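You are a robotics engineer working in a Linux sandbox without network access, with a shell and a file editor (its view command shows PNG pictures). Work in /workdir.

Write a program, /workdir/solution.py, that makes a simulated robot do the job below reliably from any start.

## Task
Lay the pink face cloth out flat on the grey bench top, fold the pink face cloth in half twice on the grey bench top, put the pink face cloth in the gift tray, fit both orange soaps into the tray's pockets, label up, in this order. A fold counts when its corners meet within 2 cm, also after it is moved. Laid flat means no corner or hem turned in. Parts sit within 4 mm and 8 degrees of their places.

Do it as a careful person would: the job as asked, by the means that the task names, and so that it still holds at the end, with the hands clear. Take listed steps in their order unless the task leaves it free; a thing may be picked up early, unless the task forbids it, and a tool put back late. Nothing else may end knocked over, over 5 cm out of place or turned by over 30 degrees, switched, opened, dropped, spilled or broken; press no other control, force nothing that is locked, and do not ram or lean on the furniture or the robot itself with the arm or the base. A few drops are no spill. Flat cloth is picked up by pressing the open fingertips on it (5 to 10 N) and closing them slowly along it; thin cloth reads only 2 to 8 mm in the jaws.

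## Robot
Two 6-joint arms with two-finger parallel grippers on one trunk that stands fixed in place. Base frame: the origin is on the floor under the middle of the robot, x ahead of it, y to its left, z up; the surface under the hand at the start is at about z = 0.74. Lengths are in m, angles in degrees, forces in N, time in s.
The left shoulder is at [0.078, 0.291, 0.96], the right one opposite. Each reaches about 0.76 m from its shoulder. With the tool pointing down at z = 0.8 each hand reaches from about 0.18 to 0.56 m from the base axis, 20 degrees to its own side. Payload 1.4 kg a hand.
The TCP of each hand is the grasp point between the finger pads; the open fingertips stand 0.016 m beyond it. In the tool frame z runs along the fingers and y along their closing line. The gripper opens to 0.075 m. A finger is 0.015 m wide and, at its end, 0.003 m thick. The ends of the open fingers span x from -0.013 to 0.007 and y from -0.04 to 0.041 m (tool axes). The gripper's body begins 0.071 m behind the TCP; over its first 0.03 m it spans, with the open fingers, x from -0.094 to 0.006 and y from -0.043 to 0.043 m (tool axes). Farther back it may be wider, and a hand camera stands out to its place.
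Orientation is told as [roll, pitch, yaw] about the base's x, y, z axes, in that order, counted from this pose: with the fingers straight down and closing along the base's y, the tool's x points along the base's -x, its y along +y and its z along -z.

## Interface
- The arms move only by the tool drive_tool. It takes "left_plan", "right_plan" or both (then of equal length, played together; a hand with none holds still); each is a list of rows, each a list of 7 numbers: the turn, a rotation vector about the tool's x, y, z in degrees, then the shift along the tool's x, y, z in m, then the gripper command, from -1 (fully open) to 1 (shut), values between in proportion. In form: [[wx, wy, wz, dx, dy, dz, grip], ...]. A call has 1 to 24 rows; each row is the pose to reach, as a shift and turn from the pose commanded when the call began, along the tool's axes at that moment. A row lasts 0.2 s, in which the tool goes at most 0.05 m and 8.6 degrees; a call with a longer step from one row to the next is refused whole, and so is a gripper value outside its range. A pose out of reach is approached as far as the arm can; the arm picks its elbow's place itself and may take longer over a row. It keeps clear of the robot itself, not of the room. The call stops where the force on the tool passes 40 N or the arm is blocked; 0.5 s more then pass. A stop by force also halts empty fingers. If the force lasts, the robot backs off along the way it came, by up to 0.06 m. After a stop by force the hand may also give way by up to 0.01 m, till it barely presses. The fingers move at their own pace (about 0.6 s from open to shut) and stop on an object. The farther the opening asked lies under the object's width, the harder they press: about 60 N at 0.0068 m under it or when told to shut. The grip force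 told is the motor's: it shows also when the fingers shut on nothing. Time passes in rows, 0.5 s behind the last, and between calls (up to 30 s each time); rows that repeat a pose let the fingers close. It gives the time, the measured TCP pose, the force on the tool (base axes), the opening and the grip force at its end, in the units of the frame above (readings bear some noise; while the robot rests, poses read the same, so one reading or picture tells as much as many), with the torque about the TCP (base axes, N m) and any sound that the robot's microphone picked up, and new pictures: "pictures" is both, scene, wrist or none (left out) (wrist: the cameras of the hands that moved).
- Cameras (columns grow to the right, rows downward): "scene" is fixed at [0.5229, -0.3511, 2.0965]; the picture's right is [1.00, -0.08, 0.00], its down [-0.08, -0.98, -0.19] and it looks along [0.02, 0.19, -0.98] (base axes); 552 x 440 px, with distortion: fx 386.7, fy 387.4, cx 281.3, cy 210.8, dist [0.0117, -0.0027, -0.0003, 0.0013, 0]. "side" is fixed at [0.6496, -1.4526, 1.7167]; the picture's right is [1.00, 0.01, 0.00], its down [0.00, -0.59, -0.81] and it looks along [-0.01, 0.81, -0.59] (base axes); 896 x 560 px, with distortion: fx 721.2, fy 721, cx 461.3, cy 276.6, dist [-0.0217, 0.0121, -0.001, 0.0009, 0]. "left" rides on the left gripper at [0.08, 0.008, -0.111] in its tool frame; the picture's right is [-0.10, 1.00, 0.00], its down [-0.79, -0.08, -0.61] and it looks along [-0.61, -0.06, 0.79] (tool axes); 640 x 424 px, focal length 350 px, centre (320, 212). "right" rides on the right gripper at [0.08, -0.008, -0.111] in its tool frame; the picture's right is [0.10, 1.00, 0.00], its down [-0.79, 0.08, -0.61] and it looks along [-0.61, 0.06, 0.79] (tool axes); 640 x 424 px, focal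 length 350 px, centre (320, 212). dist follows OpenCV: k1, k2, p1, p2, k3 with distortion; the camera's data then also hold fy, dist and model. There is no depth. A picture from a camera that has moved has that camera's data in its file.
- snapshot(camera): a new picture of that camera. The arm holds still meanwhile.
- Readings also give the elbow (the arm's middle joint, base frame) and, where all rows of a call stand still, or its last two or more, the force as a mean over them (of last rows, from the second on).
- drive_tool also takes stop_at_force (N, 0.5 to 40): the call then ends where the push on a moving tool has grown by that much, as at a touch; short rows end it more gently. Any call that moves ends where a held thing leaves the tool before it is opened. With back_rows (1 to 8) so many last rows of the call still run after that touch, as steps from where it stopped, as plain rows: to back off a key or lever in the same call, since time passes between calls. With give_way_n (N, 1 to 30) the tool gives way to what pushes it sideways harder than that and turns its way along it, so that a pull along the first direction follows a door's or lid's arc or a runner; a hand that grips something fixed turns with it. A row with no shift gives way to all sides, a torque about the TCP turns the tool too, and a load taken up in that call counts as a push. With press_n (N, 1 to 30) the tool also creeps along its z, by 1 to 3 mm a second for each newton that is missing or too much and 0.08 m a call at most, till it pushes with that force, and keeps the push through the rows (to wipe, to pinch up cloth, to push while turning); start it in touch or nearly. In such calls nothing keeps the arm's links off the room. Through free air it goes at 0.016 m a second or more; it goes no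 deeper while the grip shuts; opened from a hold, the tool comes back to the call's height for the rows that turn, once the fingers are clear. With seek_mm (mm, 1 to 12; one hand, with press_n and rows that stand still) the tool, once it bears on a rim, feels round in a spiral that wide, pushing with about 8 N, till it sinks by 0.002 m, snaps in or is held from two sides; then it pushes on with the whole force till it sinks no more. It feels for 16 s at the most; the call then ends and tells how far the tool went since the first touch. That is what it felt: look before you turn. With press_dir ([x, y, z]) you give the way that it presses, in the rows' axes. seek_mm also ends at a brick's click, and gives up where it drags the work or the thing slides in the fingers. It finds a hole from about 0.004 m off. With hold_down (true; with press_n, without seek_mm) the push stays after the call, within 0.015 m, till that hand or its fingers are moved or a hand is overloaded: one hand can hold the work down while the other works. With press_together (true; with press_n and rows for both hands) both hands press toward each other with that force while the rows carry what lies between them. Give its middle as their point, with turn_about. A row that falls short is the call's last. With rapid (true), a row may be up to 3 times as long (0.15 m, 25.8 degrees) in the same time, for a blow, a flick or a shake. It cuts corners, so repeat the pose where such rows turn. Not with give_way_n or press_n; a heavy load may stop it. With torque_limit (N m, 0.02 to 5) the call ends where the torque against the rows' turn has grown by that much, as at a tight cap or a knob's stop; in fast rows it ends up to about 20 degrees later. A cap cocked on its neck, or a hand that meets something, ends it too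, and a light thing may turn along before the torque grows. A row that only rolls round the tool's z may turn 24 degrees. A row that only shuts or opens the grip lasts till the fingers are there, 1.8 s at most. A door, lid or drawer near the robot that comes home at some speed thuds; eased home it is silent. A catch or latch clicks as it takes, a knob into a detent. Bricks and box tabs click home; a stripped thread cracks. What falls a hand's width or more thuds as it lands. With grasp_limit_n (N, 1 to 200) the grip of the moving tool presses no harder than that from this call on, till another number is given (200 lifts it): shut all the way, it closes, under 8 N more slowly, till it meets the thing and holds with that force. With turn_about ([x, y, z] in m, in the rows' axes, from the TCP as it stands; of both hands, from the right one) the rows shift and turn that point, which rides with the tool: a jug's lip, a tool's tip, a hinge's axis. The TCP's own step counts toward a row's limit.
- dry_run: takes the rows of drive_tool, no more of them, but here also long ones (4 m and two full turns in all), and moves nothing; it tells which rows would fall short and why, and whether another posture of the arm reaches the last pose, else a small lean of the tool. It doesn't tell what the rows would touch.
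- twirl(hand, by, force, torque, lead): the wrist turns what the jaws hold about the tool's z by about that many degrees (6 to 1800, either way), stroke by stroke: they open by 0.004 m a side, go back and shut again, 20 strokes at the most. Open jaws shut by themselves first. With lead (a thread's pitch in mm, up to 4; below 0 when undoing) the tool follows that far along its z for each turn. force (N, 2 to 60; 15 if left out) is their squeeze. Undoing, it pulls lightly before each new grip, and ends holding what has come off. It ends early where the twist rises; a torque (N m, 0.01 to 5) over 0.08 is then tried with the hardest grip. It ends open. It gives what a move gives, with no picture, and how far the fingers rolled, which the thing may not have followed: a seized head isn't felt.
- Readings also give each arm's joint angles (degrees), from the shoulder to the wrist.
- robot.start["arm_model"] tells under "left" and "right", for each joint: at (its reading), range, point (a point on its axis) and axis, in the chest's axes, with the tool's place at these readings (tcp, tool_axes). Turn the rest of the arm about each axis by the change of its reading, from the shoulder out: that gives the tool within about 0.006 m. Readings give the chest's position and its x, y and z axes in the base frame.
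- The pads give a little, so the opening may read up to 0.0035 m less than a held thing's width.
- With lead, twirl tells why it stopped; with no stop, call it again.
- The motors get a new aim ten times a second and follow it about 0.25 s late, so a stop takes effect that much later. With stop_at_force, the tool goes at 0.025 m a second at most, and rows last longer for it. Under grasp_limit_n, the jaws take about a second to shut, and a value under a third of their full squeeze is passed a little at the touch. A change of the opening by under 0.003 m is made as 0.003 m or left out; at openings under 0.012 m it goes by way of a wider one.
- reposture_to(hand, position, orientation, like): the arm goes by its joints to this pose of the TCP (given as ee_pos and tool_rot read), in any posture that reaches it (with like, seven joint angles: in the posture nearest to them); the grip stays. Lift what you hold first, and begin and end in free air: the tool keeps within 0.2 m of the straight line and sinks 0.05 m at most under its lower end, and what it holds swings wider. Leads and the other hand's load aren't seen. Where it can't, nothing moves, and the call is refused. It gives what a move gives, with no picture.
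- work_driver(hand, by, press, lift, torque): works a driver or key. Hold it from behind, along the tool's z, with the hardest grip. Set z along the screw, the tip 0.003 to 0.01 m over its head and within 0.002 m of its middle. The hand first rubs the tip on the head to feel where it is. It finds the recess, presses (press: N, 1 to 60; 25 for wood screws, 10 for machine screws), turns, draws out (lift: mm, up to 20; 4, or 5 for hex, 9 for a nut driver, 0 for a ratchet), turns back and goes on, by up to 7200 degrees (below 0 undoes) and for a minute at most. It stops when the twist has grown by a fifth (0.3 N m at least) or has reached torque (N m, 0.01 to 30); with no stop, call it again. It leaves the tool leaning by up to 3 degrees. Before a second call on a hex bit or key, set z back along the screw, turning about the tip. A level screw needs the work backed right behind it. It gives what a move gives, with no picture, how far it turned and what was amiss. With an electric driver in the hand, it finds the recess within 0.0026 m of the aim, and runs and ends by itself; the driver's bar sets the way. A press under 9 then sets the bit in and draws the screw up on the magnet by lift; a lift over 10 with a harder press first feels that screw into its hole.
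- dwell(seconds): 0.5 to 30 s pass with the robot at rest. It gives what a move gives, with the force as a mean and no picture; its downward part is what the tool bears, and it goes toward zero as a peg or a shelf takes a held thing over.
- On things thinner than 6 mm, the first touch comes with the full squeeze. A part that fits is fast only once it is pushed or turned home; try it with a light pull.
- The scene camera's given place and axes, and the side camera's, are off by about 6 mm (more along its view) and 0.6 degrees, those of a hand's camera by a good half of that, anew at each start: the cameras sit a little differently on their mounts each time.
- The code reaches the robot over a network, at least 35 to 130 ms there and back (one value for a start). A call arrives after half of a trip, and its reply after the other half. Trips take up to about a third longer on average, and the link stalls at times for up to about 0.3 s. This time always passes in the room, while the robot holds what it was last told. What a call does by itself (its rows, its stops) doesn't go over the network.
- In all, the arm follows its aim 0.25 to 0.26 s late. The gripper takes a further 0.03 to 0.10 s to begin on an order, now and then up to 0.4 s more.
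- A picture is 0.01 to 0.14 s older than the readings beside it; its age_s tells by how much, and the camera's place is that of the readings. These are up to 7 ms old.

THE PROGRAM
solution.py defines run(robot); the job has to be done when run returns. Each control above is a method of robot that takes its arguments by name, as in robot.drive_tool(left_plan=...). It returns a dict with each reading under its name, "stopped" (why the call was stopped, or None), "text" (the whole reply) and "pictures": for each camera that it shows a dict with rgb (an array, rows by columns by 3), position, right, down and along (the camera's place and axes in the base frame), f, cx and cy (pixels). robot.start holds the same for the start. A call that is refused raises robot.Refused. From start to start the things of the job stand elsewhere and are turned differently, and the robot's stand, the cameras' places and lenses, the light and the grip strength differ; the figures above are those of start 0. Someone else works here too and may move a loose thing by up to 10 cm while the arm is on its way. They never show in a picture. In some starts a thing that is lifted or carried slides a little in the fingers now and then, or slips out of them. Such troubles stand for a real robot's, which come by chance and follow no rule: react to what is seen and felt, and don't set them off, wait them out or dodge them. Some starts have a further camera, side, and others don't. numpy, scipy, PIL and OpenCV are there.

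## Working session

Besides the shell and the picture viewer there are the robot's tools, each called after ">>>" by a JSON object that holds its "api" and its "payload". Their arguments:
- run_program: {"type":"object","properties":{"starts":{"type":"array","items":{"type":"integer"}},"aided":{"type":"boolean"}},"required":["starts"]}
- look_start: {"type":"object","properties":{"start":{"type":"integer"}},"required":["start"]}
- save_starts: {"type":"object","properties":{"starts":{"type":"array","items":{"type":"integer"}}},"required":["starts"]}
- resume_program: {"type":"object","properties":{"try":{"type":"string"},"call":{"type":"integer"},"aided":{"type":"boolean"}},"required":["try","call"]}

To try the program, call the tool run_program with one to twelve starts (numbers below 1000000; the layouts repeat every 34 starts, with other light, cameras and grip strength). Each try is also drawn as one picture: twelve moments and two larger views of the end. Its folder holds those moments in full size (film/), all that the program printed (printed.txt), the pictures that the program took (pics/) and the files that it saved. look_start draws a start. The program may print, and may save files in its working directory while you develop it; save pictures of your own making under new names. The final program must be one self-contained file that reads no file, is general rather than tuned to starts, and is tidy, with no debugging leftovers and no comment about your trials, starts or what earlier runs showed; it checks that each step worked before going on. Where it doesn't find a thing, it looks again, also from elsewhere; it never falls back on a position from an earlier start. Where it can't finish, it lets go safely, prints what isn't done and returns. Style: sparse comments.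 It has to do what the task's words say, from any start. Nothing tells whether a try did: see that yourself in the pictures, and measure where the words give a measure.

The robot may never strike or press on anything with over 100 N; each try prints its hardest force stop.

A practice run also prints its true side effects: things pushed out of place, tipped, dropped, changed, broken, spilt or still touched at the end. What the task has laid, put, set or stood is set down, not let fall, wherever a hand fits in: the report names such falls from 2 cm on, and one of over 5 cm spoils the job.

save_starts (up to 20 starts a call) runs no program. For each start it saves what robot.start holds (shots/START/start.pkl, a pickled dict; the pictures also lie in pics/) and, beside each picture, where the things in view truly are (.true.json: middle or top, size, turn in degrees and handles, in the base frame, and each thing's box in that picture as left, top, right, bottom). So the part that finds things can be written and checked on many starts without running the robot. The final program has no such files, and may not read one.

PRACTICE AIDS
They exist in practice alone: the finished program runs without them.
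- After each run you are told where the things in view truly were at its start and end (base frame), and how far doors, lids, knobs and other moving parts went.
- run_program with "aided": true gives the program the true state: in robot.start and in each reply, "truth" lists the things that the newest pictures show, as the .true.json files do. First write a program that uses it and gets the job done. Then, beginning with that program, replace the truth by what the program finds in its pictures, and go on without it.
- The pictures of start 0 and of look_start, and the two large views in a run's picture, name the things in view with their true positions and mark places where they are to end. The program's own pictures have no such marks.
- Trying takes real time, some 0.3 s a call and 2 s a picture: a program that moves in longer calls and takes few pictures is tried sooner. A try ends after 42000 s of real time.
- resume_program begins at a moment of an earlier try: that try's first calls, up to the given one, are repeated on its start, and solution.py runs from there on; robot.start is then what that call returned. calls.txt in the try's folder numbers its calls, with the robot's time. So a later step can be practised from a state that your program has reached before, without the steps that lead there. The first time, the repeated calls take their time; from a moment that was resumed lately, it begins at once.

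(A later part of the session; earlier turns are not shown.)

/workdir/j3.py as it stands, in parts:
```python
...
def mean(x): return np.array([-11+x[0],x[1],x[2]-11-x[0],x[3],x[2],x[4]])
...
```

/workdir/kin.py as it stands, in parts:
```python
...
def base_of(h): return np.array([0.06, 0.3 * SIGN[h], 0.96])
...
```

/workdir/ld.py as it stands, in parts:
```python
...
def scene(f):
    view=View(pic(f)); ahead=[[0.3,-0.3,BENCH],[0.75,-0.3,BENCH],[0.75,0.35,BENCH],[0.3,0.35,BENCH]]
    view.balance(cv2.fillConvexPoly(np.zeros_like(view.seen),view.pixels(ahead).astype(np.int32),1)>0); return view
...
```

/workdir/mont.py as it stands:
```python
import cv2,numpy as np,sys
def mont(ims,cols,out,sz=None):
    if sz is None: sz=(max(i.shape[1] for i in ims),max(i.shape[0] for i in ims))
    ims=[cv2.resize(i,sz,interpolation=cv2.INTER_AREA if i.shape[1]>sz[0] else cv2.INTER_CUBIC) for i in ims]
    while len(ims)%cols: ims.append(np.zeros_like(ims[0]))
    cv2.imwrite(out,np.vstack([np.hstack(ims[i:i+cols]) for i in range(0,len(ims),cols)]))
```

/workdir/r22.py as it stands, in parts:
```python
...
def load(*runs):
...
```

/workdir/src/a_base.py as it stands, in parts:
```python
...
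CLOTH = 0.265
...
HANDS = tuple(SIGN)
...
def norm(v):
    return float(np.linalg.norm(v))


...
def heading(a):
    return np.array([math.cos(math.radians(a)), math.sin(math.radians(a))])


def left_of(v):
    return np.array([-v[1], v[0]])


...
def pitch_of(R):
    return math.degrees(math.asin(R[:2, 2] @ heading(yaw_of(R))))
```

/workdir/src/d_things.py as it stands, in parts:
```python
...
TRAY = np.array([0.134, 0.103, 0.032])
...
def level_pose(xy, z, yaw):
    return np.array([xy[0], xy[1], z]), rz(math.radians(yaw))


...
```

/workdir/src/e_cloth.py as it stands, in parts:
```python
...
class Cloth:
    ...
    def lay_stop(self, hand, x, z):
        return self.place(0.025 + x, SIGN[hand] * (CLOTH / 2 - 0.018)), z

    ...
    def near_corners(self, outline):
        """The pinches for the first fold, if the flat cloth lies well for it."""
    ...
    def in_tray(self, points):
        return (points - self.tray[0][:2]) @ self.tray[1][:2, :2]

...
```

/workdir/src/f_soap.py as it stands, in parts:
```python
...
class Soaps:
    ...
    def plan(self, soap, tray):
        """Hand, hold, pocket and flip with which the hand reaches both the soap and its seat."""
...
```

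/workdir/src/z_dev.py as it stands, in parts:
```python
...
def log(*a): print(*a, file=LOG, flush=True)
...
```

View /workdir/v/m0.png

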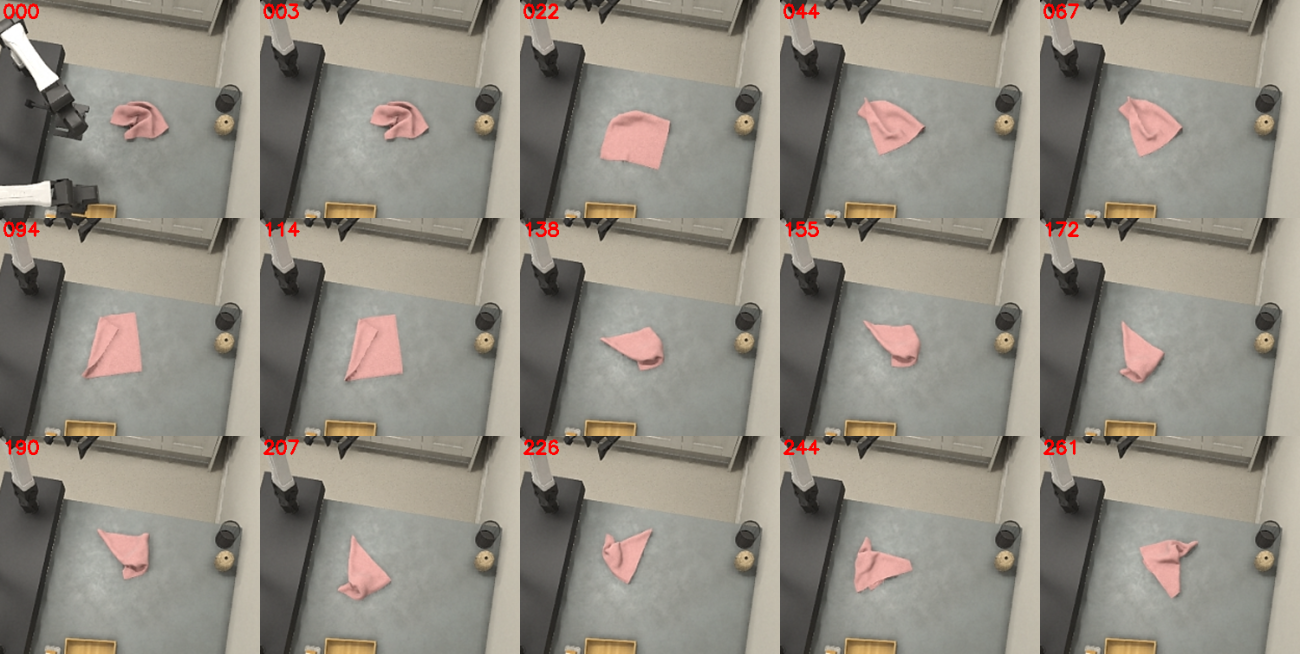

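```bash
cd /workdir && sed -n '1,/^SHAKE/p' runs/080_start885/log.txt | grep -v "sight\|carry\|touch\|level" | cut -c1-260 | sed -n 3,40p; cat src/a_base.py | sed -n 1,204p
```

```text
PULL left [0.407 0.201] [0.31 0.03]
  pinch   t=16 l p=[0.417 0.188 0.757] e=[-2.5 -0.6  0.2] rot=[-0.  1. 35.] F=[ 1.  1. 11.] w=0.0036 ff=53.8
LOOK t=25/45 area=0.81 angles=[96, 112, 105] open=0.78 top=0.782 oc=[[0.402, 0.182, 0.743], [0.305, 0.004, 0.749], [0.558, -0.003, 0.743], [0.558, 0.174, 0.743]]
  holds [70, 99] [38]
LAY edge [0.56 0.02] [0.31 0.02]
  | DRY left hand would fall short: row 15 (row 15: the arm would meet the other arm; short by 0.008 m and 2.0 degrees; another posture of the arm reaches the last pose)
right hand would fall short: row 15 (r
LOOK t=25/46 area=0.81 angles=[96, 112, 105] open=0.78 top=0.782 oc=[[0.402, 0.182, 0.743], [0.305, 0.004, 0.749], [0.558, -0.003, 0.743], [0.558, 0.174, 0.743]]
  holds [80, 109] [48]
LAY edge [0.56 0.02] [0.31 0.02]
  | DRY left hand would fall short: row 15 (row 15: the arm would meet the other arm; short by 0.008 m and 2.0 degrees; another posture of the arm reaches the last pose)
right hand would fall short: row 15 (r
LOOK t=25/47 area=0.81 angles=[96, 112, 105] open=0.78 top=0.782 oc=[[0.402, 0.182, 0.743], [0.305, 0.004, 0.749], [0.558, -0.003, 0.743], [0.558, 0.174, 0.743]]
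  holds [90, 119] [58]
PULL left [0.311 0.024] [0.28 0.27]
  pinch   t=40 l p=[0.321 0.017 0.759] e=[ 0.6 -1.5  1.6] rot=[-0. -0. 48.] F=[-1. -0. 11.] w=0.0038 ff=54.1
LOOK t=50/88 area=0.59 angles=[92, 77, 98, 97] open=0.58 top=0.768 oc=[[0.377, 0.214, 0.753], [0.276, 0.266, 0.763], [0.383, 0.03, 0.743], [0.542, 0.163, 0.743]]
  holds [61, 73, 72, 106] [54, 61]
LAY edge [0.28 0.29] [0.39 0.05]
  pinch   t=66 l p=[0.299 0.258 0.758] e=[-9.2 -0.4  1.9] rot=[  5.  -1. -64.] F=[-7. -2. 14.] w=0.0068 ff=25.0
  pinch   t=66 r p=[0.391 0.066 0.762] e=[-8.2 -2.4  2.5] rot=[ -5. -13. 116.] F=[-9. -7. 10.] w=0.004 ff=54.1
NOTE doubled
LOOK t=81/143 area=0.59 angles=[98, 102, 97, 98] open=0.58 top=0.787 oc=[[0.363, 0.207, 0.743], [0.295, 0.263, 0.787], [0.387, 0.023, 0.744], [0.526, 0.156, 0.744]]
  holds [68, 79, 94, 107] [58, 66, 88]
LAY edge [0.26 0.23] [0.39 0.05]
  pinch   t=98 l p=[0.289 0.209 0.759] e=[-1.4 -2.3  4.1] rot=[  7.  -4. -55.] F=[-8. -1. 16.] w=0.0066 ff=23.6
  pinch   t=98 r p=[0.394 0.057 0.765] e=[-5.7 -4.4  3.5] rot=[ -6. -28. 128.] F=[-8. -5. 10.] w=0.0036 ff=53.4
LOOK t=116/208 area=0.77 angles=[99, 96, 122, 75] open=0.76 top=0.776 oc=[[0.485, 0.325, 0.744], [0.43, 0.236, 0.752], [0.315, 0.003, 0.768], [0.559, 0.071, 0.743]]
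  holds [63, 95, 77, 89] [10, 44, 73]
LAY edge [0.56 0.09] [0.32 0.02]
  pinch   t=130 l p=[0.534 0.076 0.759] e=[  3.7 -14.4   4. ] rot=[  6. -32.  12.] F=[ 6. -7.  4.] w=0.004 ff=20.3
  pinch   t=130 r p=[0.335 0.044 0.767] e=[ 2.8 -8.9  3.6] rot=[  6. -27.  13.] F=[-4. -8. 11.] w=0.0068 ff=24.6
NOTE doubled
LOOK t=140/252 area=0.78 angles=[70, 98, 94, 119] open=0.78 top=0.769 oc=[[0.487, 0.315, 0.744], [0.429, 0.228, 0.752], [0.332, -0.016, 0.769], [0.565, 0.061, 0.744]]
SHAKE left [0.475 0.31 ] False
"""Spread a face cloth, fold it twice, lay it in the gift tray and seat two soaps."""
import itertools
import math
import re

import cv2
import numpy as np
from scipy.optimize import least_squares
from scipy.spatial.transform import Rotation as Rot

BENCH = 0.74
TIP = 0.016
SPAN = 0.075
CLOTH = 0.265
SIGN = {'left': 1.0, 'right': -1.0}
HANDS = tuple(SIGN)
UP = np.array([0.0, 0.0, 1.0])
DOWN = np.diag([-1.0, 1.0, -1.0])


class Failed(Exception):
    """A step that did not work."""


# ---------------------------------------------------------------- geometry

def norm(v):
    return float(np.linalg.norm(v))


def unit(v):
    return np.asarray(v, float) / max(norm(v), 1e-9)


def bearing(v):
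    return math.degrees(math.atan2(v[1], v[0]))


def heading(a):
    return np.array([math.cos(math.radians(a)), math.sin(math.radians(a))])


def left_of(v):
    return np.array([-v[1], v[0]])


def wrap(a, period=360):
    return (a + period / 2) % period - period / 2


def rx(a):
    c, s = math.cos(a), math.sin(a)
    return np.array([[1, 0, 0], [0, c, -s], [0, s, c]])


def ry(a):
    c, s = math.cos(a), math.sin(a)
    return np.array([[c, 0, s], [0, 1, 0], [-s, 0, c]])


def rz(a):
    c, s = math.cos(a), math.sin(a)
    return np.array([[c, -s, 0], [s, c, 0], [0, 0, 1]])


def turn_of(vector):
    return cv2.Rodrigues(np.asarray(vector, float))[0]


def turn_between(a, b):
    return Rot.from_matrix(a.T @ b).as_rotvec()


def tool(yaw, pitch=0.0, roll=0.0):
    """Fingers down and closing across `yaw`; pitch points them along it, roll to its left."""
    return rz(math.radians(yaw)) @ rx(math.radians(roll)) @ ry(-math.radians(pitch)) @ DOWN


def over(xy, height, R):
    """TCP position that has the fingertips `height` above the bench at xy."""
    return np.array([xy[0], xy[1], BENCH + height]) - TIP * R[:, 2]


def tips(p, R):
    return p + TIP * R[:, 2]


# ---------------------------------------------------------------- arm model

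UPPER, FORE, WRIST, BEND = 0.264, 0.2522, 0.0737, math.radians(13.76)
HAND = np.array([0.044, 0.0, 0.1666])
LIMITS = np.radians([[-144, 169], [-84, 114], [38, 171], [-82, 82], [7, 173], [-112, 112]])
STIFFNESS = np.array([80.0, 80.0, 80.0, 10.0, 10.0, 10.0])
FRICTION = np.radians([0.3, 1.2, 0.9, 0.65, 0.4, 0.55])
# Spheres round the gripper, the wrist and the camera: tool x, y, z and radius.
BULK = np.array([[0, 0.03, 0, 0.012], [0, -0.03, 0, 0.012], [-0.02, 0.04, -0.09, 0.022],
                 [-0.02, -0.04, -0.09, 0.022], [-0.06, 0, -0.095, 0.045],
                 [-0.044, 0, -0.1666, 0.069], [0.09, 0, -0.111, 0.02]])
PLATFORM = np.array([0.175, 0.41, 0.865])


def base_of(hand):
    return np.array([0.06, 0.3 * SIGN[hand], 0.96])


def forward(hand, q):
    """TCP position, orientation and position Jacobian at joint angles q."""
    s = SIGN[hand]
    A = rz(-s * q[0])

    def link(a):
        return A[:, 0] * math.sin(a) + UP * math.cos(a)

    shoulder = base_of(hand) + 0.02 * A[:, 0]
    elbow = shoulder + UPPER * link(q[1])
    knuckle = elbow + FORE * link(q[1] + q[2] - BEND)
    pitch = q[1] + q[2] + q[3]
    wrist = knuckle + WRIST * link(pitch)
    B = A @ ry(pitch - math.pi)
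    C = B @ rx(s * (q[4] - math.pi / 2))
    R = C @ rz(s * q[5]) @ DOWN
    p = wrist + R @ HAND
    axes = np.array([-s * UP, A[:, 1], A[:, 1], A[:, 1], s * B[:, 0], s * C[:, 2]])
    points = np.array([base_of(hand), shoulder, elbow, knuckle, wrist, wrist])
    return p, R, np.cross(axes, p - points).T


def inverse(hand, p, R):
    s = SIGN[hand]
    w = p - R @ HAND - base_of(hand)
    azimuth = math.atan2(w[1], w[0])
    M = rz(-azimuth) @ R @ DOWN
    pitch = math.atan2(M[0, 2], M[2, 2]) + math.pi
    x = math.hypot(w[0], w[1]) - 0.02 - WRIST * math.sin(pitch)
    z = w[2] - WRIST * math.cos(pitch)
    k = (x * x + z * z - UPPER ** 2 - FORE ** 2) / (2 * UPPER * FORE)
    if abs(k) > 1:
        return None
    bend = math.acos(k)
    lift = math.atan2(x, z) - math.atan2(FORE * math.sin(bend), UPPER + FORE * k)
    side = math.asin(-max(-1.0, min(1.0, M[1, 2])))
    return np.array([-s * azimuth, lift, bend + BEND, pitch - lift - bend - BEND,
                     s * side + math.pi / 2, s * math.atan2(M[1, 0], M[1, 1])])


def reaches(hand, p, R):
    q = inverse(hand, p, R)
    if q is None or (q < LIMITS[:, 0]).any() or (q > LIMITS[:, 1]).any():
        return False
    centres = p + BULK[:, :3] @ R.T
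    beyond = np.maximum(np.c_[centres[:, 0], abs(centres[:, 1]), centres[:, 2]] - PLATFORM, 0)
    post = np.linalg.norm(centres[:, :2] - base_of(hand)[:2], axis=1) - 0.06
    return bool((np.minimum(np.linalg.norm(beyond, axis=1), post) > BULK[:, 3]).all())


def gap_between(a, b):
    """Free room between two grippers at poses a and b."""
    ca, cb = a[0] + BULK[:, :3] @ a[1].T, b[0] + BULK[:, :3] @ b[1].T
    return float((np.linalg.norm(ca[:, None] - cb, axis=2) - BULK[:, 3, None] - BULK[:, 3]).min())


def leaning(hand, xy, height, R):
    """The pose nearest to R with the fingertips at a place, leaning as far as the reach needs."""
    out = unit(np.asarray(xy) - base_of(hand)[:2])
    axis = np.array([out[1], -out[0], 0])
    for twist in (0, 10, -10, 20, -20, 35, -35):
        for tilt in [*range(0, 76, 2), *range(-2, -30, -2)]:
            Q = turn_of(axis * math.radians(tilt)) @ rz(math.radians(twist)) @ R
            if reaches(hand, over(xy, height, Q), Q):
                return over(xy, height, Q), Q
    raise Failed(f'the {hand} hand cannot reach [{xy[0]:.2f}, {xy[1]:.2f}]')


def grasps(hand, xy, wanted, slack=0):
    """Ways to set the fingertips down at xy, near one of the (yaw, roll) wanted: (cost, orientation)."""
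    found = []
    margin = 0.012 * unit(np.asarray(xy) - base_of(hand)[:2])
    for rank, (yaw, roll) in enumerate(wanted):
        for off in range(-slack, slack + 1, 10 if slack > 20 else 5):
            for pitch in range(-32, 37, 4):
                R = tool(yaw + off, pitch, roll)
                if all(reaches(hand, over(xy + k * margin, z, R), R) for k, z in ((-0.5, -0.02), (1, 0), (1, 0.04))):
                    found.append((abs(off) + 0.7 * abs(pitch) + 12 * rank, R))
    return sorted(found, key=lambda f: f[0])


def across(direction):
    """Both ways of closing the fingers across a direction."""
    return [(bearing(direction), 0), (bearing(direction) + 180, 0)]


def along(inward, lean):
    """Both ways of closing the fingers along a direction, pointing into it by `lean`."""
    return [(bearing(inward) - 90, lean), (bearing(inward) + 90, -lean)]


def yaw_of(R):
    return bearing(R[:, 1]) - 90


def pitch_of(R):
    return math.degrees(math.asin(R[:2, 2] @ heading(yaw_of(R))))
```

```bash
cd /workdir && ls -d shots/* | tr '\n' ' '; python3 - <<'E'
import json,glob
for f in sorted(glob.glob('shots/*/pics/*scene.true.json')+glob.glob('shots/*/*scene.true.json'),key=lambda f:int(f.split('/')[1])):
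    n=int(f.split('/')[1])
    if n%34==18:
        d=json.load(open(f)); print(f); 
        for t in (d if isinstance(d,list) else d.get('things',d)): print(str(t)[:330])
        break
E
ls -d runs/*_start* | awk -F'start' '{if ($2%34==18) print}'
```

```text
shots/0 shots/1 shots/10 shots/11 shots/12 shots/13 shots/14 shots/15 shots/16 shots/17 shots/18 shots/19 shots/2 shots/20 shots/21 shots/22 shots/23 shots/24 shots/25 shots/26 shots/27 shots/28 shots/29 shots/3 shots/30 shots/31 shots/32 shots/33 shots/36 shots/38 shots/39 shots/4 shots/44 shots/5 shots/500 shots/501 shots/502 shots/503 shots/504 shots/505 shots/506 shots/507 shots/508 shots/509 shots/510 shots/511 shots/512 shots/513 shots/514 shots/515 shots/516 shots/517 shots/518 shots/519 shots/53 shots/6 shots/63 shots/7 shots/8 shots/9 shots/18/pics/000_scene.true.json
{'name': 'pink face cloth', 'centre': [0.242, 0.672, 0.758], 'corners': [[0.162, 0.574, 0.745], [0.369, 0.7, 0.759], [0.286, 0.744, 0.757], [0.14, 0.649, 0.749]], 'top_z': 0.792, 'own_corners': [[0.217, 0.686, 0.743], [0.162, 0.574, 0.745], [0.208, 0.58, 0.764], [0.345, 0.669, 0.744]], 'lies_open': 0.37, 'box': [194, 329, 263, 3
{'name': 'grey bench top', 'top': [0.583, 0.329, 0.74], 'size': [1.18, 0.78], 'yaw': -45.0}
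{'name': 'gift tray', 'top': [0.588, 0.155, 0.745], 'size': [0.194, 0.194], 'yaw': -43.0}
{'name': 'wooden gift tray', 'centre': [0.61, 0.133, 0.756], 'size': [0.268, 0.206, 0.032], 'yaw': -43.0, 'tilt': 0, 'foot_top_z': [0.74, 0.772], 'box': [208, 140, 271, 215]}
{'name': 'lemongrass guest soap', 'centre': [0.439, 0.045, 0.754], 'size': [0.052, 0.04, 0.02], 'yaw': -56.0, 'tilt': 0, 'foot_top_z': [0.744, 0.764], 'box': [281, 177, 292, 191]}
{'name': 'lemongrass guest soap', 'centre': [0.482, -0.02, 0.754], 'size': [0.052, 0.04, 0.02], 'yaw': -56.0, 'tilt': 0, 'foot_top_z': [0.744, 0.764], 'box': [282, 159, 293, 173]}
{'name': 'white soap tray', 'centre': [0.46, 0.013, 0.744], 'size': [0.17, 0.066, 0.008], 'yaw': -56.0, 'tilt': 0, 'foot_top_z': [0.74, 0.748], 'box': [278, 155, 296, 197]}
runs/058_start222
runs/073_start18
runs/078_start18
```

View /workdir/shots/18/pics/000_scene.png

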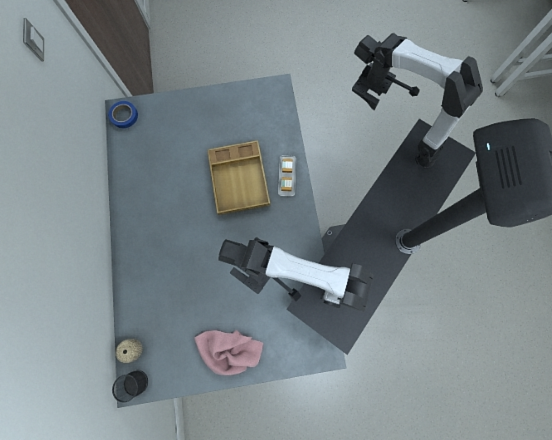

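```bash
cd /workdir && python3 - <<'E'
import json,glob
for n in range(34):
    d=json.load(open(f'shots/{n}/pics/000_scene.true.json')); d=d if isinstance(d,list) else d['things']
    g={t['name']:t for t in d}
    b=g['grey bench top']; print(n,'bench',b['top'][:2],b['yaw'],'cloth',g['pink face cloth']['centre'][:2],'tray',g['wooden gift tray']['centre'][:2],g['wooden gift tray']['yaw'],'soap',g.get('white soap tray',{}).get('centre',[0,0])[:2])
E
grep -E "^(LOOK|LAY|PULL|SHAKE|FOLD|STOW|NOTE|END)" runs/058_start222/log.txt | cut -c1-60 | head -24
```

```text
0 bench [0.595, -0.13] -90.0 cloth [0.621, 0.231] tray [0.521, -0.184] 151.0 soap [0.275, -0.274]
1 bench [0.545, -0.18] -90.0 cloth [0.524, 0.221] tray [0.406, -0.315] -84.0 soap [0.24, -0.32]
2 bench [0.595, -0.13] -90.0 cloth [0.692, 0.328] tray [0.54, -0.198] 169.0 soap [0.277, -0.274]
3 bench [0.545, -0.18] -90.0 cloth [0.609, 0.209] tray [0.475, -0.211] -136.0 soap [0.24, -0.295]
4 bench [0.545, -0.18] -90.0 cloth [0.625, 0.208] tray [0.444, -0.238] -79.0 soap [0.239, -0.306]
5 bench [0.595, -0.03] -90.0 cloth [0.594, 0.407] tray [0.547, -0.215] -109.0 soap [0.295, -0.142]
6 bench [0.545, -0.18] -90.0 cloth [0.563, 0.284] tray [0.459, -0.257] -167.0 soap [0.227, -0.264]
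7 bench [0.545, -0.13] -90.0 cloth [0.592, 0.236] tray [0.499, -0.31] -116.0 soap [0.244, -0.261]
8 bench [0.545, -0.18] -90.0 cloth [0.598, 0.228] tray [0.452, -0.33] 159.0 soap [0.23, -0.323]
9 bench [0.595, -0.03] -90.0 cloth [0.583, 0.406] tray [0.527, -0.076] -146.0 soap [0.285, -0.144]
10 bench [0.595, -0.03] -90.0 cloth [0.613, 0.449] tray [0.534, -0.204] -140.0 soap [0.279, -0.167]
11 bench [0.595, -0.18] -90.0 cloth [0.587, 0.236] tray [0.495, -0.323] -78.0 soap [0.295, -0.319]
12 bench [0.545, -0.08] -90.0 cloth [0.586, 0.335] tray [0.431, -0.242] -77.0 soap [0.236, -0.192]
13 bench [0.645, -0.13] -90.0 cloth [0.623, 0.338] tray [0.527, -0.177] -79.0 soap [0.325, -0.219]
14 bench [0.645, -0.23] -90.0 cloth [0.64, 0.214] tray [0.578, -0.39] 135.0 soap [0.329, -0.334]
15 bench [0.545, -0.08] -90.0 cloth [0.576, 0.357] tray [0.446, -0.144] -107.0 soap [0.247, -0.21]
16 bench [0.595, -0.23] -90.0 cloth [0.574, 0.228] tray [0.502, -0.452] -158.0 soap [0.29, -0.37]
17 bench [0.595, -0.23] -90.0 cloth [0.605, 0.187] tray [0.513, -0.35] -177.0 soap [0.297, -0.347]
18 bench [0.583, 0.329] -45.0 cloth [0.242, 0.672] tray [0.61, 0.133] -43.0 soap [0.46, 0.013]
19 bench [0.595, -0.03] -90.0 cloth [0.591, 0.442] tray [0.488, -0.251] 72.0 soap [0.285, -0.17]
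20 bench [0.595, -0.18] -90.0 cloth [0.581, 0.247] tray [0.473, -0.296] -90.0 soap [0.274, -0.3]
21 bench [0.545, -0.13] -90.0 cloth [0.557, 0.273] tray [0.495, -0.313] -108.0 soap [0.235, -0.251]
22 bench [0.545, -0.13] -90.0 cloth [0.577, 0.281] tray [0.459, -0.32] 144.0 soap [0.24, -0.27]
23 bench [0.595, -0.23] -90.0 cloth [0.656, 0.208] tray [0.523, -0.386] -137.0 soap [0.285, -0.365]
24 bench [0.545, -0.08] -90.0 cloth [0.573, 0.309] tray [0.487, -0.13] -164.0 soap [0.232, -0.204]
25 bench [0.545, -0.08] -90.0 cloth [0.635, 0.331] tray [0.463, -0.247] -176.0 soap [0.247, -0.222]
26 bench [0.545, -0.18] -90.0 cloth [0.571, 0.231] tray [0.422, -0.36] 76.0 soap [0.234, -0.317]
27 bench [0.545, -0.18] -90.0 cloth [0.587, 0.232] tray [0.458, -0.272] -113.0 soap [0.236, -0.299]
28 bench [0.645, -0.03] -90.0 cloth [0.61, 0.4] tray [0.558, -0.226] 106.0 soap [0.344, -0.146]
29 bench [0.545, -0.23] -90.0 cloth [0.549, 0.19] tray [0.42, -0.436] 90.0 soap [0.233, -0.344]
30 bench [0.545, -0.18] -90.0 cloth [0.565, 0.276] tray [0.452, -0.372] 103.0 soap [0.238, -0.303]
31 bench [0.545, -0.03] -90.0 cloth [0.588, 0.396] tray [0.458, -0.142] -106.0 soap [0.246, -0.171]
32 bench [0.545, -0.13] -90.0 cloth [0.489, 0.306] tray [0.481, -0.244] 162.0 soap [0.248, -0.265]
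33 bench [0.545, -0.13] -90.0 cloth [0.558, 0.271] tray [0.445, -0.273] -119.0 soap [0.223, -0.274]
LOOK t=2/3 area=0.26 angles=[89, 105, 74, 92] open=0.37 top=
PULL left [0.252 0.6  ] [0.28 0.38]
LOOK t=28/81 area=0.70 angles=[95, 95, 63, 25, 95, 134, 94] 
PULL left [0.396 0.472] [0.52 0.22]
LOOK t=36/89 area=0.70 angles=[94, 95, 65, 23, 93, 94] open=
PULL left [0.396 0.472] [0.52 0.22]
LOOK t=60/152 area=0.87 angles=[76, 103, 90, 95] open=0.87 t
LAY edge [0.27 0.48] [0.25 0.25]
LOOK t=104/265 area=0.97 angles=[98, 99, 94, 96] open=0.95 t
SHAKE left [0.329 0.388] False
LOOK t=133/350 area=0.43 angles=[103, 82, 120, 96, 121] open
PULL left [0.423 0.208] [0.31 0.14]
LOOK t=164/441 area=0.45 angles=[97, 123, 120, 93, 126, 99] 
PULL left [0.184 0.24 ] [0.28 0.38]
LOOK t=196/548 area=0.38 angles=[101, 121, 92, 136, 96] open
PULL left [0.308 0.238] [0.31 0.14]
LOOK t=224/635 area=0.41 angles=[97, 93, 123, 93, 136] open=
PULL left [0.244 0.296] [0.28 0.38]
LOOK t=259/741 area=0.43 angles=[88, 115, 96, 131, 97] open=
PULL left [0.27  0.221] [0.31 0.14]
LOOK t=285/816 area=0.43 angles=[89, 133, 87, 111, 95, 141] 
PULL left [0.222 0.261] [0.28 0.38]
LOOK t=313/902 area=0.44 angles=[85, 106, 96, 141, 98] open=
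SHAKE left [0.261 0.363] False
```

```bash
cd /workdir && cat > l18.py <<'E'
exec(''.join(open(f'src/{n}.py').read() for n in ('a_base','b_vision','c_rig','d_things','e_cloth','f_soap'))+'\ndef log(*a): pass\n')
class O:
    def __init__(s,q): s.q=q
    def quad(s): return s.q
job=Cloth(None); job.tray=tray=level_pose([0.61,0.133],0.772,-43)
def sq(near,a):
    u=heading(a); v=left_of(u); return np.array([near+x*u+y*v for x,y in ((0,CLOTH/2),(0,-CLOTH/2),(CLOTH,-CLOTH/2),(CLOTH,CLOTH/2))])
for a in (0,10,20):
  for near in ((0.22,0.37),(0.24,0.37),(0.24,0.39),(0.26,0.39),(0.26,0.41),(0.28,0.41),(0.26,0.35),(0.28,0.35),(0.3,0.37)):
    job.near=np.array(near); job.ahead=heading(a); q=sq(job.near,a)
    pts=np.array([q[i]+f*(q[(i+1)%4]-q[i]) for i in range(4) for f in np.linspace(0,1,20)])
    gap=np.linalg.norm(np.maximum(abs(job.in_tray(pts))-TRAY[:2],0),axis=1).min()
    sp=job.near_corners(O(q))
    far=max(norm(job.lay_stop(h,0.34,0)[0]-base_of(h)[:2]) for h in HANDS)
    print(a,near,'gap',round(gap,3),sp and {h:round(pitch_of(s.R)) for h,s in sp.items()},'far',round(far,2))
s=Soaps(None)
for p in ((0.439,0.045),(0.482,-0.02)):
  for k in (0,1):
    s.seated={k}; r=s.plan(level_pose(p,0.764,-56),tray); print(p,k,r and (r[0],r[2:],np.round(r[1][1],2).tolist()))
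E
python3 l18.py; grep -n "def is_flat" -B42 -A22 src/b_vision.py | sed -n 1,90p
```

```text
0 (0.22, 0.37) gap 0.029 None far 0.76
0 (0.24, 0.37) gap 0.014 None far 0.78
0 (0.24, 0.39) gap 0.028 None far 0.79
0 (0.26, 0.39) gap 0.013 None far 0.81
0 (0.26, 0.41) gap 0.027 None far 0.82
0 (0.28, 0.41) gap 0.012 None far 0.83
0 (0.26, 0.35) gap 0.0 None far 0.78
0 (0.28, 0.35) gap 0.0 None far 0.79
0 (0.3, 0.37) gap 0.0 None far 0.82
10 (0.22, 0.37) gap 0.048 None far 0.82
10 (0.24, 0.37) gap 0.033 None far 0.84
10 (0.24, 0.39) gap 0.047 None far 0.85
10 (0.26, 0.39) gap 0.032 None far 0.86
10 (0.26, 0.41) gap 0.046 None far 0.88
10 (0.28, 0.41) gap 0.032 None far 0.89
10 (0.26, 0.35) gap 0.005 None far 0.83
10 (0.28, 0.35) gap 0.0 None far 0.85
10 (0.3, 0.37) gap 0.0 None far 0.88
20 (0.22, 0.37) gap 0.074 None far 0.88
20 (0.24, 0.37) gap 0.06 None far 0.89
20 (0.24, 0.39) gap 0.074 None far 0.9
20 (0.26, 0.39) gap 0.063 None far 0.92
20 (0.26, 0.41) gap 0.081 None far 0.93
20 (0.28, 0.41) gap 0.075 None far 0.94
20 (0.26, 0.35) gap 0.032 None far 0.89
20 (0.28, 0.35) gap 0.018 None far 0.9
20 (0.3, 0.37) gap 0.03 None far 0.93
(0.439, 0.045) 0 None
(0.439, 0.045) 1 None
(0.482, -0.02) 0 None
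(0.482, -0.02) 1 None
156-        self.corners = self.find_corners()
157-
158-    def stretch(self, a, b):
159-        return self.points[np.arange(a, b + 1) % len(self.points)]
160-
161-    def find_corners(self):
162-        pts = self.points
163-        ahead = np.roll(pts, -14, 0) - np.roll(pts, -3, 0)
164-        behind = np.roll(pts, 3, 0) - np.roll(pts, 14, 0)
165-        bend = wrap(np.degrees(np.arctan2(ahead[:, 1], ahead[:, 0]) - np.arctan2(behind[:, 1], behind[:, 0])))
166-        bend = sum(np.roll(bend, k) for k in range(-3, 4)) / 7
167-        peak = np.max([np.roll(bend, k) for k in range(-12, 13)], 0)
168-        corners = []
169-        for i in np.flatnonzero((bend >= peak) & (bend > 38)):
170-            inward = unit(unit(ahead[i]) - unit(behind[i]))
171-            near = self.stretch(i - 6, i + 6)
172-            k = int(np.argmin(near @ inward))
173-            corners.append(Corner(i + k - 6, near[k], inward, 180 - bend[i]))
174-        return corners
175-
176-    def between(self, a, b):
177-        return self.stretch(a.index, a.index + (b.index - a.index) % len(self.points))
178-
179-    def bulge(self, a, b):
180-        """How far the outline strays from the straight line from corner a on to corner b."""
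181-        return float(abs((self.between(a, b) - a.xy) @ left_of(unit(b.xy - a.xy))).max())
182-
183-    def quad(self):
184-        """The four crossings of the sides of the enclosing rectangle, each side fitted by itself."""
185-        box = cv2.boxPoints(cv2.minAreaRect((self.points * 1000).astype(np.float32))) / 1000
186-        if cv2.contourArea(box.astype(np.float32), True) < 0:
187-            box = box[::-1]
188-        ends = [int(np.argmin(np.linalg.norm(self.points - c, axis=1))) for c in box]
189-        lines = []
190-        for a, b in zip(ends, ends[1:] + ends[:1]):
191-            side = self.stretch(a, a + (b - a) % len(self.points))
192-            lines.append(fit_line(side[len(side) // 10:len(side) - len(side) // 10]))
193-        return np.array([crossing(lines[i - 1], lines[i]) for i in range(4)])
194-
195-    def is_like(self, other):
196-        return np.linalg.norm(self.points[::5, None] - other.points, axis=2).min(1).mean() < 0.005
197-
198:    def is_flat(self):
199-        if self.area < 0.955 * CLOTH ** 2:
200-            return False
201-        quad = self.quad()
202-        sides = np.linalg.norm(quad - np.roll(quad, 1, 0), axis=1)
203-        cut = max(np.linalg.norm(self.points - c, axis=1).min() for c in quad)
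204-        return sides.min() > 0.955 * CLOTH and cut < 0.011
205-
206-    def is_folded(self, length, width):
207-        """Whether it is about a rectangle of these shares of the cloth's side."""
208-        if not -0.04 < self.area / CLOTH ** 2 - length * width < 0.075:
209-            return False
210-        quad = self.quad()
211-        sides = np.sort(np.linalg.norm(quad - np.roll(quad, 1, 0), axis=1))
212-        return abs(sides - 0.01 - CLOTH * np.repeat([width, length], 2)).max() < 0.035
213-
214-
215-def find_cloth(view):
216-    patch = Patch(view, (0.05, -0.85), (1.0, 0.95), 0.0015)
217-    mask = cv2.morphologyEx(patch.pink(), cv2.MORPH_CLOSE, np.ones((3, 3), np.uint8))
218-    contours = cv2.findContours(mask, cv2.RETR_EXTERNAL, cv2.CHAIN_APPROX_NONE)[0]
219-    best, most = None, 0.03
220-    for contour in contours:
```

```bash
cd /workdir && sed -n 1,150p src/b_vision.py; sed -n 215,268p src/b_vision.py; ls -d runs/*start133 runs/*start516; ls runs/*start133/pics | head -30 | grep png | tr '\n' ' '
```

```text
# ---------------------------------------------------------------- pictures

# Corners of a finger in the tool frame, y counted outward from its pad.
FINGER = np.array([[0.008, 0, 0.016], [0.008, 0.003, 0.016], [-0.013, 0, 0.016], [-0.013, 0.003, 0.016],
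                   [0.007, 0.025, -0.05], [0.007, -0.001, -0.05], [-0.05, -0.001, -0.05],
                   [-0.04, 0.028, -0.05], [0.007, 0.025, -0.075]])
HOUSING = np.array([[x, y, z] for x in (0.006, -0.09) for y in (-0.046, 0.046) for z in (-0.056, -0.1)])


class View:
    """A picture with its camera, and its colours as measured against the grey bench."""

    def __init__(self, picture):
        self.rgb = np.asarray(picture['rgb'], np.float32)
        self.at = np.array(picture['position'], float)
        u, _, vt = np.linalg.svd([picture['right'], picture['down'], picture['along']])
        self.axes = u @ vt
        self.K = np.array([[picture['f'], 0, picture['cx']],
                           [0, picture.get('fy') or picture['f'], picture['cy']], [0, 0, 1.0]])
        self.dist = np.array(np.zeros(5) if picture.get('dist') is None else picture['dist'], float)
        self.seen = np.ones(self.rgb.shape[:2], np.uint8)
        self.grey = None

    def pixels(self, points):
        c = (np.asarray(points, float) - self.at) @ self.axes.T
        depth = np.maximum(c[..., 2], 1e-3)
        x, y = c[..., 0] / depth, c[..., 1] / depth
        k1, k2, p1, p2, k3 = self.dist
        r2 = np.minimum(x * x + y * y, 2.0)
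        g = 1 + r2 * (k1 + r2 * (k2 + r2 * k3))
        x, y = x * g + 2 * p1 * x * y + p2 * (r2 + 2 * x * x), y * g + p1 * (r2 + 2 * y * y) + 2 * p2 * x * y
        return np.stack([self.K[0, 0] * x + self.K[0, 2], self.K[1, 1] * y + self.K[1, 2]], -1)

    def hide(self, points):
        hull = cv2.convexHull(self.pixels(points).astype(np.int32))
        cv2.fillConvexPoly(self.seen, hull, 0)
        cv2.polylines(self.seen, [hull], True, 0, 4)

    def hide_gripper(self, p, R, width):
        for part in [HOUSING] + [(FINGER + [0, width / 2, 0]) * [1, s, 1] for s in (1, -1)]:
            self.hide(p + part @ R.T)

    def hide_pink(self):
        r, g, b = cv2.split(cv2.blur(self.rgb, (5, 5)) / self.grey)
        pink = (r > 1.1 * g) & (g - b < 0.03 * g + 0.4 * (r - g))
        pink = cv2.morphologyEx(pink.astype(np.uint8), cv2.MORPH_OPEN, np.ones((7, 7), np.uint8))
        self.seen[cv2.dilate(pink, np.ones((9, 9), np.uint8)) > 0] = 0

    def mount_error(self, p, R, width):
        """How far the camera sits from its given place, in tool axes, going by the fingertips."""
        ends = p + np.array([[0.007, s * (width / 2 + 0.0016), TIP] for s in (1, -1)]) @ R.T
        grey = cv2.GaussianBlur(self.rgb.mean(2), (0, 0), 0.8)
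        found = []
        for u, v in self.pixels(ends).astype(int):
            window = grey[v - 30:v + 40, u - 32:u + 33]
            dark, bright = np.percentile(window, (4, 60))
            labels = cv2.connectedComponents((window < (dark + bright) / 2).astype(np.uint8))[1]
            rows, columns = np.nonzero(labels == np.bincount(labels[-1], minlength=2)[1:].argmax() + 1)
            if bright < 1.6 * dark or not len(rows) or rows.min() < 3:
                return None
            end = columns[rows < rows.min() + 3]
            if np.ptp(end) > 14:
                return None
            found.append([u - 32 + end.mean(), v - 30 + rows.min() - 0.5])
        fit = least_squares(lambda d: (self.pixels(ends - R @ d) - found).ravel(), np.zeros(3), x_scale=0.001)
        return fit.x if abs(fit.fun).max() < 4 and norm(fit.x) < 0.015 else None

    def balance(self, region=None):
        """Take the commonest nearly colourless tone as the bench's grey."""
        rgb = cv2.blur(self.rgb, (5, 5))
        use = (self.seen > 0) if region is None else region
        px = rgb[use & (rgb.max(2) < 250) & (rgb.min(2) > 45)][::3]
        ab = np.log(px[:, [0, 2]] / px[:, 1:2])
        plain = (ab[:, 0] < 0.12) & (abs(ab[:, 1] + 0.03) < 0.18) & (ab[:, 0] > -0.22)
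        self.grey = np.median(px[plain], 0) if plain.sum() > 200 else np.full(3, 160.0)


class Patch:
    """A view redrawn from straight above on a level plane; columns run along x, rows along y."""

    def __init__(self, view, low, high, res, z=BENCH + 0.003):
        self.low, self.res = np.array(low, float), res
        xs, ys = np.meshgrid(np.arange(low[0], high[0], res), np.arange(low[1], high[1], res))
        uv = view.pixels(np.stack([xs, ys, np.full_like(xs, z)], -1)).astype(np.float32)
        rgb = cv2.remap(view.rgb, uv, None, cv2.INTER_LINEAR, borderMode=cv2.BORDER_REPLICATE)
        self.seen = cv2.remap(view.seen, uv, None, cv2.INTER_NEAREST) > 0
        self.xy = np.stack([xs, ys], -1)
        rgb = cv2.GaussianBlur(rgb, (0, 0), 0.8)
        self.glare = rgb[..., 0] > 249
        rgb = rgb * (view.grey[1] / view.grey)
        self.light = rgb[..., 1] / view.grey[1]
        self.red = (rgb[..., 0] - rgb[..., 1]) / (rgb[..., 1] + 12)
        self.yellow = (rgb[..., 1] - rgb[..., 2]) / (rgb[..., 1] + 12)
        self.rgb = rgb  #DEV

    def place(self, px):
        return self.low + np.asarray(px, float) * self.res

    def pink(self):
        level = np.where(self.yellow < 0.03 + 0.4 * self.red, self.red, 0).astype(np.float32)
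        size = int(0.03 / self.res) | 1
        smooth = cv2.blur(level, (size // 5 | 1, size // 5 | 1))
        peak = cv2.dilate(smooth, np.ones((size, size), np.uint8))
        # The cloth is the first thing to be overexposed, and then loses its colour.
        mask = (level > np.clip(0.5 * peak, 0.06, 0.17)) | (self.glare & (self.yellow < 0.09))
        mask &= self.seen & (self.light > 0.2)
        return cv2.morphologyEx(mask.astype(np.uint8), cv2.MORPH_OPEN, np.ones((3, 3), np.uint8))

    def wood(self):
        return ramp(self.yellow, 0.08, 0.18) * ramp(self.red, -0.08, -0.02) * self.seen

    def mean_over(self, level, yaw, *boxes):
        """At each place, the mean level in boxes (x, y, half length, half width) turned by yaw."""
        half = int(max(math.hypot(abs(x) + a, abs(y) + b) for x, y, a, b in boxes) / self.res) + 2
        xy = np.stack(np.meshgrid(*[np.arange(-half, half + 1) * self.res] * 2), -1)
        u, v = xy @ heading(yaw), xy @ heading(yaw + 90)
        kernel = sum(np.clip(0.5 + np.minimum(a - abs(u - x), b - abs(v - y)) / self.res, 0, 1)
                     for x, y, a, b in boxes)
        return cv2.filter2D(level.astype(np.float32), -1, kernel / kernel.sum(), borderType=cv2.BORDER_CONSTANT)


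def ramp(level, start, end):
    return np.clip((level - start) / (end - start), 0, 1)


def fit_line(points):
    middle = points.mean(0)
    return middle, np.linalg.svd(points - middle, full_matrices=False)[2][0]


def crossing(a, b):
    return a[0] + a[1] * np.linalg.solve(np.c_[a[1], -b[1]], b[0] - a[0])[0]


class Corner:
    def __init__(self, index, xy, inward, angle):
        self.index, self.xy, self.inward, self.angle = index, xy, inward, angle


class Outline:
    """The cloth's silhouette: points 2 mm apart, anticlockwise, and its corners."""

    STEP = 0.002

    def __init__(self, points):
        if cv2.contourArea(points.astype(np.float32), True) < 0:
            points = points[::-1]
        points = sum(np.roll(points, k, 0) for k in range(-2, 3)) / 5
        ring = np.vstack([points, points[:1]])
        run = np.r_[0, np.cumsum(np.linalg.norm(np.diff(ring, axis=0), axis=1))]
def find_cloth(view):
    patch = Patch(view, (0.05, -0.85), (1.0, 0.95), 0.0015)
    mask = cv2.morphologyEx(patch.pink(), cv2.MORPH_CLOSE, np.ones((3, 3), np.uint8))
    contours = cv2.findContours(mask, cv2.RETR_EXTERNAL, cv2.CHAIN_APPROX_NONE)[0]
    best, most = None, 0.03
    for contour in contours:
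        if 0.006 < cv2.contourArea(contour) * patch.res ** 2 < 1.4 * CLOTH ** 2:
            inside = cv2.drawContours(np.zeros_like(mask), [contour], 0, 1, -1) > 0
            pinkness = np.percentile(patch.red[inside] - patch.yellow[inside], 80)
            if pinkness > most:
                best, most = contour, pinkness
    return None if best is None else Outline(patch.place(best[:, 0]))


def match_outline(view, points, xy, radius, search, z):
    """Where a hand camera sees the stretch of the outline round xy: the shift, or None."""
    res, half = 0.001, 1.5 * radius + search
    patch = Patch(view, xy - half, xy + half, res, BENCH + z)
    sample = np.where(patch.seen, 2.0 * patch.pink() - 1, 0)
    pad = int(search / res)
    drawn = np.zeros(np.add(sample.shape, 2 * pad), np.uint8)
    cv2.fillPoly(drawn, [np.round(((points - patch.low) / res + pad) * 8).astype(np.int32)], 1, shift=3)
    drawn = 2 * drawn.astype(np.float32) - 1
    shifts = (pad - np.stack(np.meshgrid(np.arange(2 * pad + 1), np.arange(2 * pad + 1)), -1)) * res
    shift = np.zeros(2)
    for spread in (max(radius, 0.8 * search), radius, radius):
        weight = np.exp(-((patch.xy - xy - shift) ** 2).sum(-1) / (2 * spread ** 2)) * patch.seen
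        if (weight * (sample > 0)).sum() < 0.03 * weight.sum():
            return None
        score = cv2.matchTemplate(drawn, (sample * weight / weight.sum()).astype(np.float32), cv2.TM_CCORR)
        best = np.unravel_index(np.argmax(score - 0.015 * (shifts ** 2).sum(-1) / search ** 2), score.shape)
        shift = shifts[best]
    DBG['match'] = round(float(score[best]), 2)  #DEV
    return shift if score[best] > 0.7 and abs(shift).max() < search else None


def span_of(view, xy, way, out, heights):
    """The length of a fold's lower part from its free end to its crease, along the side near xy; or None."""
    span = 0.0
    for ahead, z in zip((way, -way), heights):
        patch = Patch(view, xy - 0.17, xy + 0.17, 0.0008, BENCH + z)
        mask = cv2.morphologyEx(patch.pink(), cv2.MORPH_CLOSE, np.ones((5, 5), np.uint8))
        contours = cv2.findContours(mask, cv2.RETR_EXTERNAL, cv2.CHAIN_APPROX_NONE)[0]
        if not contours:
            return None
        x, y = np.array([ahead, out]) @ (patch.place(max(contours, key=cv2.contourArea)[:, 0]) - xy).T
        end = abs(y - 0.015) < 0.05
        end &= x > x[end].max(initial=0) - 0.02
        depth = y[end].max(initial=0) - y
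        lane = end & (depth > 0.025) & (depth < 0.06)
        if not lane.any():
            return None
        span += np.median(x[lane])
    return span
runs/047_start133
000_left.png 000_right.png 000_scene.png 000_side.png 003_scene.png 005_left.png 010_scene.png 012_left.png 017_scene.png 019_left.png 024_scene.png 026_left.png 031_scene.png 033_left.png 039_scene.png ls: cannot access 'runs/*start516': No such file or directory
```

```bash
cd /workdir && python3 - <<'E'
import glob,cv2,numpy as np
from mont import mont
fs=['runs/047_start133/pics/'+n+'.png' for n in ('000_left','005_left','012_left','000_right')]+['shots/516/pics/000_'+n+'.png' for n in ('left','right')]
ims=[cv2.imread(f) for f in fs]; mont(ims,3,'v/m0.png',(400,265))
for f,im in zip(fs,ims): print(f,(im.max(2)>=250).mean().round(2),(im.min(2)>=250).mean().round(2),np.median(im.reshape(-1,3),0))
# distribution of bench saturation in the first close hand picture of every run
out=[]
for d in sorted(glob.glob('runs/0[4-8]*_start*')):
    for h in ('left','right'):
        p=sorted(glob.glob(d+f'/pics/*_{h}.png'))
        if len(p)>3:
            im=cv2.imread(p[2])[:230]; out.append(((im.min(2)>=248).mean().round(2),int(np.median(im[...,1])),d[5:],h))
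out.sort(reverse=True); print(len(out),out[:14])
E
```

```text
runs/047_start133/pics/000_left.png 0.82 0.8 [255. 255. 255.]
runs/047_start133/pics/005_left.png 0.85 0.84 [255. 255. 255.]
runs/047_start133/pics/012_left.png 0.84 0.83 [255. 255. 255.]
runs/047_start133/pics/000_right.png 0.01 0.0 [131. 141. 138.]
shots/516/pics/000_left.png 0.0 0.0 [146. 155. 152.]
shots/516/pics/000_right.png 0.58 0.32 [229. 251. 247.]
565 [(np.float64(0.98), 255, '047_start133', 'left'), (np.float64(0.04), 196, '077_start836', 'right'), (np.float64(0.02), 227, '074_start762', 'left'), (np.float64(0.02), 129, '062_start682', 'right'), (np.float64(0.01), 178, '061_start737', 'right'), (np.float64(0.01), 124, '060_start682', 'right'), (np.float64(0.0), 199, '057_start341', 'left'), (np.float64(0.0), 195, '068_start712', 'left'), (np.float64(0.0), 193, '080_start894', 'left'), (np.float64(0.0), 190, '058_start217', 'left'), (np.float64(0.0), 190, '044_start44', 'left'), (np.float64(0.0), 188, '077_start817', 'left'), (np.float64(0.0), 186, '056_start113', 'left'), (np.float64(0.0), 186, '054_start113', 'left')]
```

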